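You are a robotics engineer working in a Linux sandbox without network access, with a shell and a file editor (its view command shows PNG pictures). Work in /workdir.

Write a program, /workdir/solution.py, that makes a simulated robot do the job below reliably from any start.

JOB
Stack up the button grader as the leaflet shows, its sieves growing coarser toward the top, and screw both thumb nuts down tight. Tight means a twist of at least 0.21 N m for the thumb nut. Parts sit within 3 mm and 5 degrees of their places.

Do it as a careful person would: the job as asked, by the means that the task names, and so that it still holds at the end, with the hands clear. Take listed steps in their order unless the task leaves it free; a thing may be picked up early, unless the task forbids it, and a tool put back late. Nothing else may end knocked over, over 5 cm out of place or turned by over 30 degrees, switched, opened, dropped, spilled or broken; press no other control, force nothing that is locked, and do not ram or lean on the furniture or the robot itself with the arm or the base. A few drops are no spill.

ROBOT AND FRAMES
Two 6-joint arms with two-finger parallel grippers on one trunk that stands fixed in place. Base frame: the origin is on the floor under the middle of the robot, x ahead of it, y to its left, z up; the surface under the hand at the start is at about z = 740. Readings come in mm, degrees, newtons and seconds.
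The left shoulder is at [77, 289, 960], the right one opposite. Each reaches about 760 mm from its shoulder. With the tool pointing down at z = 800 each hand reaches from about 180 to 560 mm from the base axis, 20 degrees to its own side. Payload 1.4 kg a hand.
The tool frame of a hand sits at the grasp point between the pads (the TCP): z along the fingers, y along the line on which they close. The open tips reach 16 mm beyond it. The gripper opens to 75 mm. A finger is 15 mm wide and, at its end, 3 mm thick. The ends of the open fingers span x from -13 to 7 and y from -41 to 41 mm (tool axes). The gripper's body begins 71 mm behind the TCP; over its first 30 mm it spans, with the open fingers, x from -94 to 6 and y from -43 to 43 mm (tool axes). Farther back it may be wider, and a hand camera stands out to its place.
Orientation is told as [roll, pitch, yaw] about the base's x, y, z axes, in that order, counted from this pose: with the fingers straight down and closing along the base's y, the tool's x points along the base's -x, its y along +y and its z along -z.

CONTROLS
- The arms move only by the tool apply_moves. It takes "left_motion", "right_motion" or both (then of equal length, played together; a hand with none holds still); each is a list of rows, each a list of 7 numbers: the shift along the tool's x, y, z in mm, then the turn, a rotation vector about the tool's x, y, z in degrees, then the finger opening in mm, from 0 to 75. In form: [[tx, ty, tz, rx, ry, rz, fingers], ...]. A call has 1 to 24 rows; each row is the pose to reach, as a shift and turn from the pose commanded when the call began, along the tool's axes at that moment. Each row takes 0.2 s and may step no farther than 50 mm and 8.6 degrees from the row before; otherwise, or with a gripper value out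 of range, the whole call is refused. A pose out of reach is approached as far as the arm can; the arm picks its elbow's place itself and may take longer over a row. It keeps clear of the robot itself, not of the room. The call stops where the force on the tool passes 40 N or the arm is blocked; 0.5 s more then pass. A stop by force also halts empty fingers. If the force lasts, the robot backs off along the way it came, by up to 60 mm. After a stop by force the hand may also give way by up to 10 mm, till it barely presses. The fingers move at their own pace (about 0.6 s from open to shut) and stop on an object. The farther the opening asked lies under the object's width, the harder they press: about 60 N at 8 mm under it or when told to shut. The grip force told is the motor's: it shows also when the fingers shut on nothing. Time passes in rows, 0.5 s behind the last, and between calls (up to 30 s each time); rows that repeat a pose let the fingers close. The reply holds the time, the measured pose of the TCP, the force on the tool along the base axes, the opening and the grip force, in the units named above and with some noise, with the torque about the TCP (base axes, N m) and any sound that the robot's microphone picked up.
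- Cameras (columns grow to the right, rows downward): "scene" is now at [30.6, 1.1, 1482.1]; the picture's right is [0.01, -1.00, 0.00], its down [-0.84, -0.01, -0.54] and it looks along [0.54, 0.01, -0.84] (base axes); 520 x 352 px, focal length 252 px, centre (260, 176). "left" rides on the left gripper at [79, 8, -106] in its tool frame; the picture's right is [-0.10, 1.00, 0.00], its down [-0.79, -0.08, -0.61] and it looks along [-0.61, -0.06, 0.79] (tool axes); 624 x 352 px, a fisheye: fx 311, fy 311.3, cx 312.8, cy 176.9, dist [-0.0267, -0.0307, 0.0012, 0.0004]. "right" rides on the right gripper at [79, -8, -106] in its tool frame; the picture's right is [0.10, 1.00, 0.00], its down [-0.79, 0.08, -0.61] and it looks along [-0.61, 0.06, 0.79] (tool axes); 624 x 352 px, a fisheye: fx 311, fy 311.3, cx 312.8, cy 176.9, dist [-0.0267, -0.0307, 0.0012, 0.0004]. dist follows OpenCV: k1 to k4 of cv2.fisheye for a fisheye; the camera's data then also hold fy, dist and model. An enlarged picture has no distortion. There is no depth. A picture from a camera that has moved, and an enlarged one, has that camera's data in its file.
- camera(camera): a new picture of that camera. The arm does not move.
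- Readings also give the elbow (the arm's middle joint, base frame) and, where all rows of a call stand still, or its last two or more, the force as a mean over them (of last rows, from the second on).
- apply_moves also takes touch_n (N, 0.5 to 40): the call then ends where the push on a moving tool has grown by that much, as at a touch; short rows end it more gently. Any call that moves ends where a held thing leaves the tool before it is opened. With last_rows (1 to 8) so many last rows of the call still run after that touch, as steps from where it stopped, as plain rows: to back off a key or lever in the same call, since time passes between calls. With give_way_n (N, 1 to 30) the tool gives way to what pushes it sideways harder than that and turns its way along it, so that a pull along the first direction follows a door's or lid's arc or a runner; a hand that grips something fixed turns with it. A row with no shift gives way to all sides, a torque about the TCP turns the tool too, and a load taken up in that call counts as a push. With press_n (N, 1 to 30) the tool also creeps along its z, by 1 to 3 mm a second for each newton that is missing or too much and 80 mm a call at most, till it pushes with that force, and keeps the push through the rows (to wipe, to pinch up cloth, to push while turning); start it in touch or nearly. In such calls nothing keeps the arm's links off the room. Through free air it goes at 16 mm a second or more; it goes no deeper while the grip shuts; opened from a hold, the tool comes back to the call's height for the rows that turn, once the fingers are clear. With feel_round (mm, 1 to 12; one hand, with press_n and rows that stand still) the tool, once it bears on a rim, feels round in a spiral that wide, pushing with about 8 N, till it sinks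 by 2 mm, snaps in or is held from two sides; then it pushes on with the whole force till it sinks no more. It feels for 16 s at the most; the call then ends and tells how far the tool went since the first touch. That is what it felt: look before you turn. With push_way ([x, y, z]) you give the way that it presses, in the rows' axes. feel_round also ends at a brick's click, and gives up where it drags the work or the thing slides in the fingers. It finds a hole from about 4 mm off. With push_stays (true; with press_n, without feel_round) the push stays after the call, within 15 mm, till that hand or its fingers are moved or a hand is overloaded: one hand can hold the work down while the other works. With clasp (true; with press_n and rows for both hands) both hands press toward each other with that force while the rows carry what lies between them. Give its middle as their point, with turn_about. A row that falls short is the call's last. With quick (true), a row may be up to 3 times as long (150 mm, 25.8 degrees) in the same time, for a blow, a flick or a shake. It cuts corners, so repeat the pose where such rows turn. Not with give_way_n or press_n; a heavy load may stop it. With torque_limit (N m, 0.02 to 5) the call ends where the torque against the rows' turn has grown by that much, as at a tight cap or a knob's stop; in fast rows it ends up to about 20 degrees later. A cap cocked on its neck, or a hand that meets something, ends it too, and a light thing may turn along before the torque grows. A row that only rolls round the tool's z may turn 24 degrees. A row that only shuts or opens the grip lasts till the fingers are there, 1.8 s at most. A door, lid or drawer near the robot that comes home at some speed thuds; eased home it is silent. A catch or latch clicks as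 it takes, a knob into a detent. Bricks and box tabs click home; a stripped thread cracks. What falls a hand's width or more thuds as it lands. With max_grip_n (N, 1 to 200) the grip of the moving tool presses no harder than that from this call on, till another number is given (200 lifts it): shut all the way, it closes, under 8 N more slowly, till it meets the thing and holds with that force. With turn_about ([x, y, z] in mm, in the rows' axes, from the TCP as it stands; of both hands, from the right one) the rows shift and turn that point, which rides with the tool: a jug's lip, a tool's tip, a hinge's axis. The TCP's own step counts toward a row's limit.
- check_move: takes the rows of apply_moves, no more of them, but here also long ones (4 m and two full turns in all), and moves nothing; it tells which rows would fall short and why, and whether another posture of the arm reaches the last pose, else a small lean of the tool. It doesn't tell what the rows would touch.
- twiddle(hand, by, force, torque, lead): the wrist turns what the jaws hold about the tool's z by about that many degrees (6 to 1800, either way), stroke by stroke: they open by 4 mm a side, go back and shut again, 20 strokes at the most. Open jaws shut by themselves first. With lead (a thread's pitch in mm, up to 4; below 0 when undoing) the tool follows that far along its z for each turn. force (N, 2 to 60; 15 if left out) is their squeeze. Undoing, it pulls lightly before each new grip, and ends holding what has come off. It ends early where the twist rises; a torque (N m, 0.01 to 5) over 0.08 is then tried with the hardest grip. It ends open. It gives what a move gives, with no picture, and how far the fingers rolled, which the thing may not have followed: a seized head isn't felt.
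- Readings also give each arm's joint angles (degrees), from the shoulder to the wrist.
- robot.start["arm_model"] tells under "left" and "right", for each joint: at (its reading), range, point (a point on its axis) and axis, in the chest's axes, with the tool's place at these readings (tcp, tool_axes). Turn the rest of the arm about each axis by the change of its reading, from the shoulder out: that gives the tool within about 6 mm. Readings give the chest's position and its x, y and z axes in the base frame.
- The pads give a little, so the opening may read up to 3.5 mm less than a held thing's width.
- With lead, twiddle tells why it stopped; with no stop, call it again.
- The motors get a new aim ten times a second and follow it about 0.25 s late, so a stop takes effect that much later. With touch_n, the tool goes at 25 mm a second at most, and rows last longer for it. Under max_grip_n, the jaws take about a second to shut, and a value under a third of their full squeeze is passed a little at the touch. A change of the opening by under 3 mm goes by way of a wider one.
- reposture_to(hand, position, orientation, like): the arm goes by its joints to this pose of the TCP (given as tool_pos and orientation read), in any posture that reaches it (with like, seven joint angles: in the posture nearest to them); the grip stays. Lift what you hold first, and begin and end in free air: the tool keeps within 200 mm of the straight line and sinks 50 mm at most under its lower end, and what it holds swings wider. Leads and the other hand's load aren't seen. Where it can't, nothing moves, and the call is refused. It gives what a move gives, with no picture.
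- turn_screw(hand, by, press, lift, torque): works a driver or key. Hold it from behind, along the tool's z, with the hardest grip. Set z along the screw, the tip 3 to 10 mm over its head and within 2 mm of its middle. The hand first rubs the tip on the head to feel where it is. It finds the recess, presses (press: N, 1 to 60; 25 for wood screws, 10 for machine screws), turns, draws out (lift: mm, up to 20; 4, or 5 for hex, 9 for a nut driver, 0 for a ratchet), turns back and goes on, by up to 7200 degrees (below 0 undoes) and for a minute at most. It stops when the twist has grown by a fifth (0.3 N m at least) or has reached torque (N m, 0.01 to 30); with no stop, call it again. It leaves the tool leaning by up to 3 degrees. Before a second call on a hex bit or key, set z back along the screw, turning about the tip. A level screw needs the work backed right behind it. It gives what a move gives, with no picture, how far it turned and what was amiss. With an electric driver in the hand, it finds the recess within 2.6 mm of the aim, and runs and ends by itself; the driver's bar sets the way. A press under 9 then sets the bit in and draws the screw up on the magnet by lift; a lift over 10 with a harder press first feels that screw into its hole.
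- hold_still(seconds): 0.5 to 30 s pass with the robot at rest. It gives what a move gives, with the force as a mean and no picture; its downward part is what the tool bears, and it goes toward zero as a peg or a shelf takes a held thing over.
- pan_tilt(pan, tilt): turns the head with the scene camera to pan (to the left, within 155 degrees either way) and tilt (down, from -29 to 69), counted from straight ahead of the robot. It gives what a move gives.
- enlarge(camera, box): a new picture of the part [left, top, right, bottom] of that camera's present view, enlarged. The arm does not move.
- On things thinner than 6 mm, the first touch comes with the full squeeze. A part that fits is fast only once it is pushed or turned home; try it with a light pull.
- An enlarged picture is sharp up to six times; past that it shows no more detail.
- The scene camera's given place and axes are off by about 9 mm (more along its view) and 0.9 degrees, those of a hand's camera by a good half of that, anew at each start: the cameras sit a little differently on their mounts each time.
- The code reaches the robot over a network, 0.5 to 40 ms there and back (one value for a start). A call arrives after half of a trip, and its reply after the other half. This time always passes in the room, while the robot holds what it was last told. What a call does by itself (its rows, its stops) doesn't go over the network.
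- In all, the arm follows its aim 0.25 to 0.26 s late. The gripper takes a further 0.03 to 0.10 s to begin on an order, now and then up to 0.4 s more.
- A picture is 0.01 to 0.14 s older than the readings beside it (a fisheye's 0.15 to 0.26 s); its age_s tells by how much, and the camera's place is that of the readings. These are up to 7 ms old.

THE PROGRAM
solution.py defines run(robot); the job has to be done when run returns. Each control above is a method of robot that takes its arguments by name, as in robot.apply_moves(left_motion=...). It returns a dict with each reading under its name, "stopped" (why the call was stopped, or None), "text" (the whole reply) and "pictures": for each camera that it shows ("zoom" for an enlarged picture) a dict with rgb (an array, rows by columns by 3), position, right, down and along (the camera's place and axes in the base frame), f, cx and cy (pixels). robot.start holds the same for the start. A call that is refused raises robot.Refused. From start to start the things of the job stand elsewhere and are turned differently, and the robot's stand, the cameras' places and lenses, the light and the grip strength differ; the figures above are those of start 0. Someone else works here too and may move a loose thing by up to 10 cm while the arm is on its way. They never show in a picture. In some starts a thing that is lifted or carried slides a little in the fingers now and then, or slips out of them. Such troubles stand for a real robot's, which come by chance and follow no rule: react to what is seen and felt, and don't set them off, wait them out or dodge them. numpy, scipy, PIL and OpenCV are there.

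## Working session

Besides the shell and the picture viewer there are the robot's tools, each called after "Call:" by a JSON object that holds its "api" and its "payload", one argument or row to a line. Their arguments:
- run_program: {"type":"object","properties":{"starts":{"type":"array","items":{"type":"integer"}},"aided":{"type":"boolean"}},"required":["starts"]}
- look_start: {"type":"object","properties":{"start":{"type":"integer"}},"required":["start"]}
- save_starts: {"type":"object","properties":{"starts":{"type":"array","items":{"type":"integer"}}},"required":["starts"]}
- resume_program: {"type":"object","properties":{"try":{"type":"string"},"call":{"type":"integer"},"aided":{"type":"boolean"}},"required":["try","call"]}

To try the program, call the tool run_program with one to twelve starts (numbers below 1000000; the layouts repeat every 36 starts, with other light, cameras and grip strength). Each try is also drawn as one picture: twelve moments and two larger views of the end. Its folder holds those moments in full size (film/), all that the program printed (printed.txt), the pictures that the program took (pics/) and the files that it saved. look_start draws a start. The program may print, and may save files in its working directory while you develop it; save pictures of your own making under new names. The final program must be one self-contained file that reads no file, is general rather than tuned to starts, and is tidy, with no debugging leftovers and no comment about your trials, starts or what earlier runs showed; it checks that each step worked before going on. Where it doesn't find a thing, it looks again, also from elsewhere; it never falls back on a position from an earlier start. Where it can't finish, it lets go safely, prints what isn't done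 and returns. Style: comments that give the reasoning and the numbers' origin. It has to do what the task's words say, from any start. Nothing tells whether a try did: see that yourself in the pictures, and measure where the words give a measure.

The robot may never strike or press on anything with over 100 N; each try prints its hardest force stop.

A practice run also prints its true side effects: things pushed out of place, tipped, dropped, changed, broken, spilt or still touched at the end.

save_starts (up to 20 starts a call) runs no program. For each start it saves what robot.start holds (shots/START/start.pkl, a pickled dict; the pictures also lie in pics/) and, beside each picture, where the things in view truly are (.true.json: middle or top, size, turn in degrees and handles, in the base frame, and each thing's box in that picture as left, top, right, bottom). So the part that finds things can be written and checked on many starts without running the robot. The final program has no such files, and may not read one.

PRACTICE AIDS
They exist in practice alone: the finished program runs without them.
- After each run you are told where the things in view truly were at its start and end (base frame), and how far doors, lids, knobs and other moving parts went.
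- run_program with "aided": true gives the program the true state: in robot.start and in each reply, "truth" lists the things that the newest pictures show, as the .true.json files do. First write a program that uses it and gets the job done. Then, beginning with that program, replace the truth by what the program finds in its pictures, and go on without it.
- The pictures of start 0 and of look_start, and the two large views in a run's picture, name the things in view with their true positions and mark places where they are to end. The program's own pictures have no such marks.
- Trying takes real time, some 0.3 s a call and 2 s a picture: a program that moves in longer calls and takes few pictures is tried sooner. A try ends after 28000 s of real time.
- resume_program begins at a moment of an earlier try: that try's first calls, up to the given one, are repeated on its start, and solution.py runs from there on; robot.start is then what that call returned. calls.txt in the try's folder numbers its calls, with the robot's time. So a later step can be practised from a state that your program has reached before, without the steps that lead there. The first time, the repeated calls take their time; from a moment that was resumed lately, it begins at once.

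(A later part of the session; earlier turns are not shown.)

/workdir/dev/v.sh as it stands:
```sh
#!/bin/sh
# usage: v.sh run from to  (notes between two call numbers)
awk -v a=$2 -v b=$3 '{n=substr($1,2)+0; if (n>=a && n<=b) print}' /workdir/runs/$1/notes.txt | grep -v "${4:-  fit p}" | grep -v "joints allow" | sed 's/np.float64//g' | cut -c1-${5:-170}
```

```bash
cd /workdir/dev; ./v.sh 032_start117 10 200 "XXXX" 200 | cut -c1-215 | head -150
```

```text
[11 4s]   fit p8.1 scene f=1301 lid=0.52
[11 4s] settle lid [496. 214.] {0: 0.52}
[12 4s]   fit p9.1 scene f=1301 lid=0.90
[12 4s] settle lid [ 328. -182.] {0: 0.9}
[13 4s]   fit p10.1 scene f=909 base=0.96
[13 4s] settle base [624.  70.] {0: 0.96}
[14 4s]   fit p11.1 scene f=1301 clam=0.95
[14 4s] settle clamp bar [464.  66.] {0: 0.95}
[15 4s]   fit p12.1 scene f=1301 catc=0.56
[15 4s] settle catch pan [504. 214.] {0: 0.56}
[16 4s]   fit p13.1 scene f=1301 catc=0.39
[16 4s] settle catch pan [ 786. -270.] {0: 0.39}
[17 4s]   fit p14.1 scene f=1301 catc=0.23
[17 4s] settle catch pan [448.  98.] {0: 0.23}
[18 4s]   fit p15.1 scene f=1301 catc=0.17
[18 4s] settle catch pan [424.  38.] {0: 0.17}
[19 4s]   fit p16.1 scene f=1301 catc=0.33
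[19 4s] settle catch pan [780. 172.] {0: 0.33}
[20 4s]   fit p17.1 scene f=1301 catc=0.23
[20 4s] settle catch pan [492. 346.] {0: 0.23}
[21 4s]   fit p18.1 scene f=1301 catc=0.36
[21 4s] settle catch pan [762.   2.] {0: 0.36}
[22 4s]   fit p19.1 scene f=1303 pink=0.82
[22 4s] settle pink sieve [656. 230.] {0: 0.82}
[23 4s]   fit p20.1 scene f=1301 teal=0.82
[23 4s] settle teal sieve [ 494. -162.] {0: 0.82}
[24 4s]   fit p21.1 scene f=1301 oran=0.79
[24 4s] settle orange sieve [366. 256.] {0: 0.79}
[25 4s]   fit p22.1 scene f=1301 purp=0.81
[25 4s] settle purple sieve [ 662. -178.] {0: 0.81}
[26 4s]   fit p23.1 scene f=1301 thum=0.75
[26 4s] settle thumb nut [340. 138.] {0: 0.78}
[27 4s]   fit p24.1 scene f=1303 thum=0.70
[27 4s] settle thumb nut [306.  28.] {0: 0.74}
[28 4s]   fit p25.1 scene f=1301 coll=0.95
[28 4s] settle collar [448. -80.] {0: 0.89}
[29 4s]   fit p26.1 scene f=1301 coll=0.97
[29 4s] settle collar [358. -44.] {0: 0.91}
[29 4s] search: missing []
[29 4s]   err base(-8.7,-19.6,-0.5) catc(177.1,377.9,0.5) pink(-5.8,-20.8,0.5) teal(-13.2,-14.8,0.5) oran(-4.2,-15.5,0.5) purp(-14.0,-19.1,0.5) lid(-201.7,-418.8,0.5) clam(-8.3,-15.5,-0.0) coll(-10.9,
[33 19s]   fit p27.1 left f=485 hand=1.00
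[33 19s]   fit p27.2 left f=485 base=0.48
[33 19s]   fit p27.3 left f=485 base=0.48
[33 19s]   fit p27.4 left f=485 base=0.48
[33 19s]   fit p27.5 left f=485 base=0.91 catc=0.26 pink=0.86 teal=0.75 oran=0.82 clam=0.97 coll=0.93 thum=0.77 thum=0.77
[33 19s]   fit p27.6 left f=485 base=0.93 pink=0.86 teal=0.75 oran=0.79 clam=0.97 coll=0.94 thum=0.77 thum=0.77
[33 19s]   fit p27.7 left f=485 catc=0.53
[33 19s]   fit p27.8 left f=485 catc=0.54
[36 25s]   fit p28.1 left f=485 hand=0.97
[36 25s]   fit p28.2 left f=485 base=0.98
[36 25s]   fit p28.3 left f=485 teal=0.77 lid=0.44 clam=0.85 coll=0.85 coll=0.95 thum=0.86
[36 25s]   fit p28.4 left f=485 teal=0.79 clam=0.85 coll=0.85 coll=0.92 thum=0.84
[36 25s]   fit p28.5 left f=485 lid=0.63
[36 25s]   fit p28.6 left f=485 lid=0.77
[39 32s]   fit p29.1 left f=485 hand=0.95
[39 32s]   fit p29.2 left f=485 base=0.91
[39 32s]   fit p29.3 left f=485 catc=0.52 pink=0.89 clam=0.90
[42 36s]   fit p30.1 left f=485 hand=1.00
[42 36s]   fit p30.2 left f=485 base=1.00 catc=0.46 teal=0.67 oran=0.84 lid=0.44 clam=0.97 coll=0.94 thum=0.77 thum=0.75
[42 36s]   fit p30.3 left f=485 base=0.90 teal=0.67 oran=0.88 clam=0.97 coll=0.94 thum=0.77 thum=0.76
[42 36s]   fit p30.4 left f=485 lid=0.74
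[42 36s]   err base(-9.0,-18.8,-0.5) catc(176.4,379.3,0.5) pink(-6.0,-18.9,0.5) teal(-12.9,-15.3,0.5) oran(-5.6,-14.1,0.5) purp(-13.1,-19.1,0.5) lid(-205.6,-438.8,0.5) clam(-8.8,-15.0,-0.0) coll(-11.0
[49 56s]   fit p31.1 right f=485 hand=0.93
[49 56s]   fit p31.2 right f=485 base=0.96 teal=0.88 purp=0.81 lid=0.36 clam=0.93 coll=0.78
[49 56s]   fit p31.3 right f=485 base=1.00 teal=0.88 purp=0.85 clam=0.93 coll=0.77
[49 56s]   fit p31.4 right f=485 lid=0.51
[49 56s]   fit p31.5 right f=485 lid=0.64
[52 61s]   fit p32.1 right f=485 hand=0.86
[52 61s]   fit p32.2 right f=485 base=0.89
[52 61s]   fit p32.3 right f=485 catc=0.12 pink=0.75 teal=0.84 oran=0.83 clam=0.97 coll=0.84 coll=0.81 thum=0.74 thum=0.79
[52 61s]   fit p32.4 right f=485 pink=0.75 teal=0.82 oran=0.83 clam=0.97 coll=0.84 coll=0.81 thum=0.74 thum=0.79
[52 61s]   fit p32.5 right f=485 catc=0.11
[52 61s]   fit p32.6 right f=485 catc=0.47
[55 68s]   fit p33.1 right f=485 hand=0.90
[55 68s]   fit p33.2 right f=485 teal=0.86 purp=0.88 coll=0.85
[58 73s]   fit p34.1 right f=485 hand=0.90
[58 73s]   fit p34.2 right f=485 base=0.97
[58 73s]   fit p34.3 right f=485 teal=0.86 oran=0.86 purp=0.89 lid=0.31 clam=0.96 coll=0.97 thum=0.70 thum=0.81
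[58 73s]   fit p34.4 right f=485 teal=0.86 oran=0.87 purp=0.89 clam=0.96 coll=0.97 thum=0.70 thum=0.82
[58 73s]   err base(-8.7,-16.8,-0.5) catc(176.3,380.0,0.5) pink(-6.1,-17.7,0.5) teal(-11.7,-14.9,0.5) oran(-5.8,-13.7,0.5) purp(-11.8,-18.0,0.5) lid(-204.5,-439.0,0.5) clam(-8.4,-14.4,-0.0) coll(-10.1
[58 73s] CHECKPOINT 58
[58 73s] hardship inf
[58 73s]   drag 67.0 35 2.33 3.26 3.26
[58 73s]   drag -67.0 35 2.33 3.26 3.26
[58 73s]   drag 67.0 55 2.13 3.32 3.26
[58 73s]   drag -67.0 55 2.13 3.32 3.26
[58 73s]   drag 67.0 75 1.94 3.38 3.26
[58 73s]   drag -67.0 75 1.94 3.38 3.26
[58 73s]   drag 67.0 100 1.78 3.53 3.26
[58 73s]   drag -67.0 100 1.78 3.53 3.26
[58 73s] relay clamp bar 1.51 1.44 1 (array([424.,  60.]), 90.0)
[58 73s] PICK clamp bar 0.07 left 0 ((250.00806810419843), 60, array([ 0., -0., -0.]))
[66 105s]   fit p35.1 left f=624 clam=0.94 thum=0.91
[69 107s]   fit p36.1 left f=552 clam=0.97 thum=0.89
[70 110s]     landed [-0.74  0.43 -1.31  0.09  0.39 -0.04]
[71 111s] gripped clamp bar 31.7 50.7 [-0.29  0.09 -0.16  0.03  0.31 -0.05]
[71 111s]   err clam(-8.4,-14.5,-0.0)
[74 114s]   fit p37.1 left f=481 clam=0.96
[74 114s]   fit p37.2 left f=481 thum=0.77 thum=0.77
[74 114s] in hand True [ 0.21 -0.01  0.35  0.17 -0.09 -0.02]
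[74 114s]   err clam(-8.3,-14.4,0.6 t1)
[78 118s]   fit p38.1 left f=481 clam=0.97
[78 118s]   fit p38.2 left f=481 thum=0.86 thum=0.86
[83 124s]   fit p39.1 left f=547 clam=0.96 coll=1.00 thum=0.71
[83 124s] released clamp bar True [ 0.75  0.5   0.    0.01 -0.    0.14]
[83 124s]   err base(-9.6,-17.4,-0.5) clam(-9.8,-14.7,0.0)
[84 126s] rehearsed catch pan 1.01
[84 126s] rehearsed pink sieve 0.92
[84 126s] rehearsed teal sieve 1.15
[84 126s] rehearsed orange sieve 1.33
[84 126s] rehearsed purple sieve inf
[84 126s] relay purple sieve 2.3 1.12 4 (array([544., -60.]), 0.0)
[84 126s] PICK purple sieve 1.18 right 41 ((32.0), 60, array([ 0.,  0., -0.]))
[92 157s]   fit p40.1 right f=437 purp=0.75
[95 160s]   fit p41.1 right f=432 purp=0.80
[96 162s]     landed [ 0.02  0.15 -1.71  0.01  0.05 -0.08]
[97 164s] gripped purple sieve 3.6 34.5 [ 0.77  0.34  1.35  0.07 -0.2  -0.08]
[97 164s]   err purp(-11.4,-18.6,-0.5 t1)
[100 167s]   fit p42.1 right f=458 purp=0.82
[100 167s]   fit p42.2 right f=458 purp=0.82
[100 167s]   fit p42.3 right f=458 purp=0.82
[100 167s]   fit p42.4 right f=458 
[100 167s] in hand True [-1.14 -0.07 -1.04  0.79 -0.07 -0.69]
[100 167s]   err purp(-11.8,-18.8,0.5 t1)
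[104 173s]   fit p43.1 right f=452 base=0.64
[104 173s]   fit p43.2 right f=452 base=0.67
[104 173s]   fit p43.3 right f=452 base=0.66
[104 173s]   fit p43.4 right f=452 purp=0.85
[104 173s]   fit p43.5 right f=452 purp=0.85
[104 173s]   fit p43.6 right f=452 base=0.70 pink=0.98
[109 180s]   fit p44.1 right f=460 base=0.80
[109 180s]   fit p44.2 right f=460 base=0.76
[109 180s]   fit p44.3 right f=460 base=0.83
[109 180s]   fit p44.4 right f=460 pink=0.90 purp=0.73 coll=1.00
[109 180s] released purple sieve True [ 0.09 -0.23 -0.    0.    0.    0.  ]
[109 180s]   err base(-7.6,-16.2,-0.5) purp(-11.1,-16.1,0.5)
[110 182s] rehearsed lid 0.83
[110 182s] rehearsed clamp bar 1.4
[110 182s] rehearsed collar 0.46
[110 182s] rehearsed collar 0.46
[110 182s] rehearsed thumb nut 0.49
[110 182s] rehearsed thumb nut 0.45
[110 182s] DRAG 67.0 [-35   0   0] 0.51 ('left', 58, ((-16.0), 105, array([ 0.57, -0.2 , -0.  ])))
[117 204s]   fit p45.1 left f=313 base=0.53
[117 204s]   fit p45.2 left f=313 base=0.33
[117 204s]   fit p45.3 left f=313 base=0.38
[117 204s]   fit p45.4 left f=313 
[117 204s] TROUBLE the base is not where it was seen
[117 204s] CHECKPOINT 117
[128 214s]   fit p52.1 scene f=931 base=0.99
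```

```bash
cd /workdir; ls; ls dev; wc -l dev/src/*.py dev/harness.py; cat dev/build.sh
```

```text
__pycache__
dev
dist.py
pics
runs
shots
snaps
solution.py
start0
baseedge.py
bed.py
begin.py
bench.py
bench2.py
bench3.py
bodyfit.py
build.sh
cal1.pkl
cal1.py
cal2.py
cal3.py
calls.py
chk_settle.py
ck.py
col0.py
col1.py
core.py
drives.py
e1.py
e2.py
e3.py
e4.py
e5.py
e6.py
e7.py
e8.py
edit1.py
edit2.py
efit.py
efit2.py
elb.py
elb2.py
fing1.py
fing2.pkl
fing2.py
fit0.py
fit1.py
fits.py
geo.py
geo2.py
geo3.py
harness.py
ikfit.py
ikfit2.py
ikres.py
kin0.py
land.py
lay.py
layouts.pkl
lays.py
lays2.py
lays3.py
lays4.py
leadfit.py
leads.py
lib0.py
mk.sh
mk_surveys.py
mont.py
mv.py
negp.py
nutfit.py
offs.py
plot_t.py
replay.py
resume.sh
rodw.py
routes.py
scores.py
scores2.py
scores3.py
scores4.py
shapes1.py
shear.py
show.py
snap.py
snap2.py
sol023.py
sol027.py
sol028.py
sol030.py
sol031.py
sol032.py
solnew.py
src
src027
src028
src030
src032
stiff.py
t_bar.py
t_eye.py
t_fall.py
t_find.py
t_fore.py
t_fore2.py
t_lie.py
t_re.py
t_routes.py
t_settle.py
t_survey.py
t_survey1.py
th.pkl
tones.pkl
top.py
tr.py
v.sh
x_body.py
x_cam.py
x_drop.py
x_ik.py
x_nut.py
x_nut2.py
x_nut3.py
x_rec.py
   331 dev/src/10_geometry.py
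    76 dev/src/20_belief.py
   513 dev/src/30_eyes.py
   381 dev/src/40_arm.py
   253 dev/src/45_room.py
   143 dev/src/47_plan.py
   606 dev/src/50_job.py
   123 dev/harness.py
  2426 total
#!/bin/sh
cd /workdir; cat dev/src/*.py > dev/core.py
if [ "$1" = final ]; then cp dev/core.py solution.py; else cat dev/core.py dev/harness.py $1 > solution.py; fi
python3 -c "import ast;ast.parse(open('/workdir/solution.py').read())" && wc -l solution.py
```

```bash
cd /workdir/dev/src; cat 10_geometry.py 20_belief.py
```

```text
"""Stack up the button grader as its leaflet shows and screw both thumb nuts down tight.

The parts fit within about a millimetre, while the arms' readings are off by ten times that
and their joints are soft and sticky. So the program rests on three things:

* one Kalman filter over the places of all parts and the errors of arms and cameras, fed by
  fitting the parts' outlines to the pictures (Belief, Eyes);
* a servo that leads each joint's command by that joint's friction (Arm);
* a planner that picks hand, grip and way for each part from a clearance model (Room).

Lengths are in mm, angles in degrees, forces in N. Poses are 4 x 4 matrices.
"""
import itertools
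import math
from collections import namedtuple
from contextlib import contextmanager, suppress

import cv2
import numpy as np
from scipy.linalg import block_diag, eigvalsh
from scipy.spatial import ConvexHull
from scipy.spatial.transform import Rotation

TABLE = 740.0                     # height of the table top, from the task
DOWN = np.diag([-1.0, 1.0, -1.0])  # the tool's axes at roll = pitch = yaw = 0, from the task


class Trouble(Exception):
    """A step did not work; the text says what was seen or felt."""


class OutOfReach(Trouble):
    """An arm cannot take a pose."""


# ---------------------------------------------------------------------------------- geometry

def pose(place=(0, 0, 0), axes=np.eye(3)):
    result = np.eye(4)
    result[:3, :3], result[:3, 3] = axes, place
    return result


def turn(vector):
    return cv2.Rodrigues(np.radians(np.asarray(vector, float)))[0]


def spin(angle):
    return pose(axes=turn([0, 0, angle]))


def nudge(step):
    """The pose for a shift and a rotation vector, six numbers in all."""
    return pose(step[:3], turn(step[3:]))


def inverse(poses):
    return np.linalg.inv(poses)


def gap(start, end):
    """Shift and rotation vector from one pose to another, in the axes they are given in."""
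    swing = end[..., :3, :3] @ np.swapaxes(start[..., :3, :3], -1, -2)
    angles = Rotation.from_matrix(swing.reshape(-1, 3, 3)).as_rotvec(degrees=True)
    return np.concatenate([end[..., :3, 3] - start[..., :3, 3],
                           angles.reshape(swing.shape[:-1])], axis=-1)


def shifted(start, step):
    """The pose moved by a shift, and turned by a rotation vector, in the outer axes."""
    axes = turn(step[3:]) @ start[:3, :3] if len(step) > 3 else start[:3, :3]
    return pose(start[:3, 3] + step[:3], axes)


def raised(poses, height):
    result = np.array(poses)
    result[..., 2, 3] += height
    return result


def carry(poses, points):
    return np.asarray(points) @ np.swapaxes(poses[..., :3, :3], -1, -2) + poses[..., None, :3, 3]


def length(vectors):
    return np.linalg.norm(vectors, axis=-1)


def unit(vectors):
    return vectors / (length(vectors)[..., None] + 1e-12)


def skew(vector):
    return np.cross(np.eye(3), vector)


def transfer(offset):
    """How a small move of a frame shows in a frame fixed to it, each in its own axes."""
    back = offset[:3, :3].T
    return np.block([[back, -np.radians(back @ skew(offset[:3, 3]))], [np.zeros((3, 3)), back]])


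def aimed(heading, pitch):
    """Tool axes with the fingers leaning by pitch from straight down toward heading."""
    return turn([0, 0, heading]) @ turn([0, -pitch, 0]) @ DOWN


def yaw_of(place):
    return math.degrees(math.atan2(place[1, 0], place[0, 0]))


def tilt_of(place):
    return math.degrees(math.acos(min(1.0, place[2, 2])))


def on_table(place):
    return place[2, 3] < TABLE + 5


def levelled(place):
    """The same place and yaw, but standing upright on the table."""
    return pose([place[0, 3], place[1, 3], TABLE]) @ spin(yaw_of(place))


class Tube:
    """An upright tube, or with no bore a cylinder, whose axis stands at x."""

    def __init__(self, bore, radius, bottom, top, x=0.0):
        self.bore, self.radius, self.bottom, self.top, self.x = bore, radius, bottom, top, x

    def pierced(self, points, rays, first, last, skin):
        """Which of the rays pass more than skin deep through it between first and last."""
        rise = np.where(abs(rays[:, 2]) < 1e-9, 1e-9, rays[:, 2])
        low = (self.bottom + skin - points[:, 2]) / rise
        high = (self.top - skin - points[:, 2]) / rise
        enter = np.maximum(np.minimum(low, high), first)
        leave = np.minimum(np.maximum(low, high), last)
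        flat, along = points[:, :2] - [self.x, 0], rays[:, :2]
        nearest = np.clip(-(flat * along).sum(1) / ((along ** 2).sum(1) + 1e-12), enter, leave)
        near, *ends = (length(flat + t[:, None] * along) for t in (nearest, enter, leave))
        return ((enter <= leave) & (near < self.radius - skin)
                & (np.maximum(*ends) > self.bore + skin))

    def distance(self, points):
        radius = np.hypot(points[..., 0] - self.x, points[..., 1])
        side = np.maximum(radius - self.radius, self.bore - radius if self.bore else -np.inf)
        end = np.maximum(points[..., 2] - self.top, self.bottom - points[..., 2])
        return np.where((side > 0) & (end > 0), np.hypot(side, end), np.maximum(side, end))


class Hull:
    """The convex solid around some corners."""

    def __init__(self, corners):
        planes = np.unique(ConvexHull(corners).equations.round(6), axis=0)
        self.normals, self.offsets = planes[:, :3].T, planes[:, 3]

    def pierced(self, points, rays, first, last, skin):
        slope = rays @ self.normals
        slope[abs(slope) < 1e-9] = 1e-9
        crossing = -(points @ self.normals + self.offsets + skin) / slope
        return (np.where(slope < 0, crossing, first).max(1).clip(first)
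                <= np.where(slope > 0, crossing, last).min(1).clip(None, last))

    def distance(self, points):
        """Exact for a box, whose faces meet at right angles."""
        over = points @ self.normals + self.offsets
        return length(over.clip(0)) + over.max(-1).clip(None, 0)


class Posed:
    """A solid in another pose."""

    def __init__(self, solid, place):
        self.solid, self.back = solid, inverse(place)

    def pierced(self, points, rays, *limits):
        return self.solid.pierced(carry(self.back, points), rays @ self.back[:3, :3].T, *limits)

    def distance(self, points):
        return self.solid.distance(carry(self.back, points))


def block(xs, ys, zs):
    return Hull(list(itertools.product(xs, ys, zs)))


def rectangle(x, y, z):
    corners = [(x, y, z), (-x, y, z), (-x, -y, z), (x, -y, z)]
    return list(zip(corners, corners[1:] + corners[:1]))


def pierced(solids, points, rays, first, last, skin):
    return np.any([solid.pierced(points, rays, first, last, skin) for solid in solids], axis=0)


class Shape:
    """What a thing looks like and where it is solid, z counted from its underside.

    Its edges are rings (x, radius, z), the two flanks of upright walls (x, radius, bottom, top)
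    and straight lines. Only the solids in `painted` show its colour: bare metal flanks mirror
    the table. A shape that is not round is the same only after the turns listed in `faces`.
    """

    def __init__(self, colour, radius, height, solids, painted, rings=(), walls=(), lines=(),
                 handling=None, faces=()):
        self.colour, self.radius, self.height, self.handling = colour, radius, height, handling
        self.solids, self.painted, self.faces = solids, painted, faces
        self.rings, self.walls, self.lines = rings, walls, lines
        self.upright, self.lie = self, np.eye(4)

    def edges(self, eye, spacing):
        """Points along the edges as seen from eye, and the edges' directions there."""
        points, ways, lines = [], [], list(self.lines)
        for x, radius, z in self.rings:
            a = np.linspace(0, 2 * np.pi, int(2 * np.pi * radius / spacing) + 3, endpoint=False)
            points.append(np.c_[x + radius * np.cos(a), radius * np.sin(a), z + 0 * a])
            ways.append(np.c_[-np.sin(a), np.cos(a), 0 * a])
        for x, radius, bottom, top in self.walls:
            toward = math.atan2(eye[1], eye[0] - x)
            spread = math.acos(min(1.0, radius / math.hypot(eye[0] - x, eye[1])))
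            for a in (toward - spread, toward + spread):
                foot = x + radius * math.cos(a), radius * math.sin(a)
                lines.append(((*foot, bottom), (*foot, top)))
        for start, end in np.array(lines, float):
            count = int(length(end - start) / spacing) + 1
            points.append(start + (np.arange(count)[:, None] + 0.5) / count * (end - start))
            ways.append(np.tile(unit(end - start), (count, 1)))
        return np.vstack(points), np.vstack(ways)


class Fallen(Shape):
    """A round shape that lies tipped by `tilt`, its top toward -x. One turn up makes it `upper`."""

    def __init__(self, upper, tilt):
        upright, axes = upper.upright, turn([0, -tilt, 0])
        ends = [axes[2] @ [side * r, 0, z] for _, r, z in upright.rings for side in (1, -1)]
        x, _, z = axes[:, 2] * upright.handling.height
        lie, height = pose([-x, 0, -min(ends)], axes), max(z - min(ends), 8)
        # The fingertips, which reach 16 mm beyond the TCP, have to stay clear of the table.
        handling = upright.handling._replace(height=height,
                                             depth=max(upright.handling.depth, 20 - height))
        super().__init__(upright.colour, upright.radius + 2, np.ptp(ends),
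                         [Posed(solid, lie) for solid in upright.solids],
                         [Posed(solid, lie) for solid in upright.painted],
                         handling=handling, faces=(0,) if tilt < 180 else ())
        self.upright, self.upper, self.lie = upright, upper, lie

    def edges(self, eye, spacing):
        points, ways = self.upright.edges(carry(inverse(self.lie), [eye])[0], spacing)
        return carry(self.lie, points), ways @ self.lie[:3, :3].T


# --------------------------------------------------------------------------------- the parts
# All sizes were measured by fitting these outlines to close pictures of the parts.

ROD_X, ROD_TOP = 67.0, 175.0
THREAD, CATCH = 1.25, 6.4   # the rods' pitch, and how far above its collar a nut's thread takes


# How a part is taken: beside its axis by `aside`, with the spot of the pads that lies `depth`
# beyond the TCP at `height`; it is `width` thick there and the fingers come down `play` wider.
# It weighs `weight`, and meets its seat (a bore's rim or a rod's tip) `entry` above its place.
Handling = namedtuple('Handling', 'aside height depth width play squeeze weight entry')


def tray(colour, bare=False):
    """A sieve or the pan: a wall on a spigot that enters the bore below with 0.5 mm of play."""
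    return Shape(colour, 50, 31,
                 [Tube(46.5, 50, 7, 30.2), Tube(47.5, 50, 7, 31), Tube(0, 46, 0, 7)],
                 [Tube(0, 50, 30.99, 31)] if bare else [Tube(0, 50, 7, 31), Tube(0, 46, 0, 7)],
                 rings=[(0, 50, 31), (0, 47.5, 31), (0, 46.5, 30), (0, 50, 7), (0, 46, 0)],
                 walls=[(0, 50, 7, 31)], handling=Handling(48, 22, 8, 3.5, 14, 40, 0.6, 7))


PLATE = block((-84.9, 84.9), (-57.4, 57.4), (2, 12.8))
RODS = [Tube(0, 4, 0, ROD_TOP, x) for x in (ROD_X, -ROD_X)]
BASE = Shape('green', 102, ROD_TOP, [PLATE, Tube(46.75, 51.8, 12.8, 20.6), *RODS], [PLATE],
             rings=[(0, 52, 14), (0, 51.8, 20.6), (0, 46.75, 20.6), (ROD_X, 3.3, ROD_TOP),
                    (-ROD_X, 3.3, ROD_TOP)],
             walls=[(x, 3.78, 14, 172) for x in (ROD_X, -ROD_X)],
             lines=rectangle(84.9, 57.4, 12.8) + rectangle(84.9, 57.4, 2),
             handling=Handling(0, 98, 4, 8, 24, 30, 0, 0))      # only ever dragged, by a rod
LID = Shape('white', 50, 35, [Tube(0, 50, 7, 10), Tube(0, 46, 0, 7), Tube(0, 8, 0, 34)],
            [Tube(0, 50, 7, 10)], rings=[(0, 50, 10), (0, 50, 7), (0, 46, 0)],
            walls=[(0, 8, 10, 33)],
            handling=Handling(0, 25, 7, 16, 20, 40, 0.6, 7))
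BAR = Shape('grey', 85, 12, [block((-83, 83), (-16, 16), (0, 12))],
            [block((-83, 83), (-16, 16), (11.9, 12))],
            rings=[(0, 10, 12), (ROD_X, 5.4, 12), (-ROD_X, 5.4, 12)],
            lines=rectangle(83, 16, 12) + rectangle(83, 16, 0)
            + [((x, y, 0), (x, y, 12)) for x in (83, -83) for y in (16, -16)],
            handling=Handling(0, 7.5, 12, 32, 14, 50, 1.2, 31), faces=(0, 180))
COLLAR = Shape('dark', 11, 10, [Tube(4.5, 11, 1, 9), Tube(5.3, 11, 0, 10)],
               [Tube(0, 11, 0.2, 9.8)],
               rings=[(0, 11, 9.8), (0, 11, 0.2), (0, 5.3, 10), (0, 5.3, 0)],
               walls=[(0, 11, 0, 10)],
               handling=Handling(0, 7, 12, 22, 14, 25, 0.05, 19))
NUT_BODY = [Tube(0, 15.5, 9.4, 19.1), Tube(0, 13, 9.4, 21), Tube(0, 9.7, 0, 9.4)]
NUT = Shape('brass', 16, 21, NUT_BODY, NUT_BODY,
            rings=[(0, 13, 21), (0, 15.5, 19.1), (0, 15.5, 9.4), (0, 9.7, 0), (0, 4.8, 0)],
            walls=[(0, 15.5, 9.4, 19.1), (0, 9.7, 0, 9.4)],
            handling=Handling(0, 14.5, 8, 31, 14, 30, 0.4, 3))
# A small part that falls may stay on its rim; a nut also on its cap, or on both rim and hub.
NUT_ON_RIM = Fallen(NUT, 90)
FALLEN = {COLLAR: [Fallen(COLLAR, 90)], NUT: [NUT_ON_RIM, Fallen(NUT_ON_RIM, 180), Fallen(NUT, 58)]}

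# The leaflet's order, each part with the height at which its underside is set down. The
# sieves' labels read 11 (pink), 14 (teal), 17 (orange) and 20 mm (purple): coarser to the top.
STACK = [('catch pan', tray('grey', bare=True), 14), ('pink sieve', tray('pink'), 38),
         ('teal sieve', tray('teal'), 62), ('orange sieve', tray('orange'), 86),
         ('purple sieve', tray('purple'), 110), ('lid', LID, 134), ('clamp bar', BAR, 144.5),
         ('collar', COLLAR, 156.5), ('collar', COLLAR, 156.5),
         ('thumb nut', NUT, 166.5 + CATCH), ('thumb nut', NUT, 166.5 + CATCH)]


def gripper(width):
    """The fingers at an opening, in tool axes, from corners triangulated in hand pictures."""
    solids, lines = [], []
    for side in (1, -1):
        def corners(*points):
            return [(x, side * (width / 2 + y), z) for x, y, z in points]
        edge = corners((5.9, 0, 15.9), (5.9, 2.7, 15.9), (5.9, 7.6, -11.5), (6, 16.1, -31.6),
                       (6.8, 24.5, -53.6))
        tip = corners((-2.3, 0, 13), (-2.3, 2.5, 13))
        waist = corners((5.9, 0, -11.5), (-18, 0, -11.5), (-18, 5, -11.5)) + edge[2:3]
        root = corners((7, 25, -66), (4, 3, -66), (-53, 0, -66), (-53, 15, -66))
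        solids += [Hull(edge[:2] + tip + waist), Hull(edge[3:] + waist + root)]
        lines += zip(edge, edge[1:])
    carriage = block((-94, 10), (-70, 70), (-101, -62))
    return Shape('dark', 70, 0, solids + [carriage], solids, lines=lines)


# -------------------------------------------------------------------------------- the filter

class Belief:
    """Everything that is only roughly known, with one covariance over all its errors."""

    def __init__(self):
        self.items, self.cov = [], np.zeros((0, 0))

    def enrol(self, item, sigma):
        item.slots = slice(len(self.cov), len(self.cov) + len(sigma))
        self.cov = block_diag(self.cov, np.diag(np.square(sigma)))
        self.items.append(item)

    def save(self):
        return [item.value for item in self.items], self.cov.copy()

    def restore(self, saved, error=None):
        """Go back to a saved belief, corrected by error if one is given."""
        self.cov = saved[1].copy()
        for item, value in zip(self.items, saved[0]):
            item.value = value if error is None else item.corrected(value, error[item.slots])


class Frame:
    """A pose relative to a parent; its error is a small move in its own axes."""

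    def __init__(self, belief, parent, value, sigma):
        self.belief, self.parent, self.value = belief, parent, value
        belief.enrol(self, sigma)

    @staticmethod
    def corrected(value, error):
        return value @ nudge(error)

    def pose(self):
        return self.value if self.parent is None else self.parent.pose() @ self.value

    def jacobian(self):
        """How all errors of the belief move this frame."""
        if self.parent is None:
            result = np.zeros((6, len(self.belief.cov)))
        else:
            result = transfer(self.value) @ self.parent.jacobian()
        result[:, self.slots] += np.eye(6)
        return result

    def loosen(self, sigma, keep=1.0):
        """Become less sure by sigma, keeping only a share of the present error."""
        cov = self.belief.cov
        cov[self.slots] *= keep
        cov[:, self.slots] *= keep
        cov[self.slots, self.slots] += np.diag(np.square(sigma))

    def put(self, parent, value, sigma):
        self.parent, self.value = parent, value
        self.loosen(sigma, keep=0.0)


def loose(shift, angle):
    return np.array([shift] * 3 + [angle] * 3, float)


def sliding(shift, angle):
    """The doubt about a thing that stands flat on something."""
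    return np.array([shift, shift, 0.05, 0.03, 0.03, angle])


class Part(Frame):
    """A piece of the grader. Its parent is nothing (on the table), a hand or the base."""

    def __init__(self, belief, name, shape, level=0.0):
        super().__init__(belief, None, np.eye(4), np.zeros(6))
        self.name, self.shape, self.level = name, shape, level
        self.known = self.seated = self.maybe_fallen = self.dismissed = False
```

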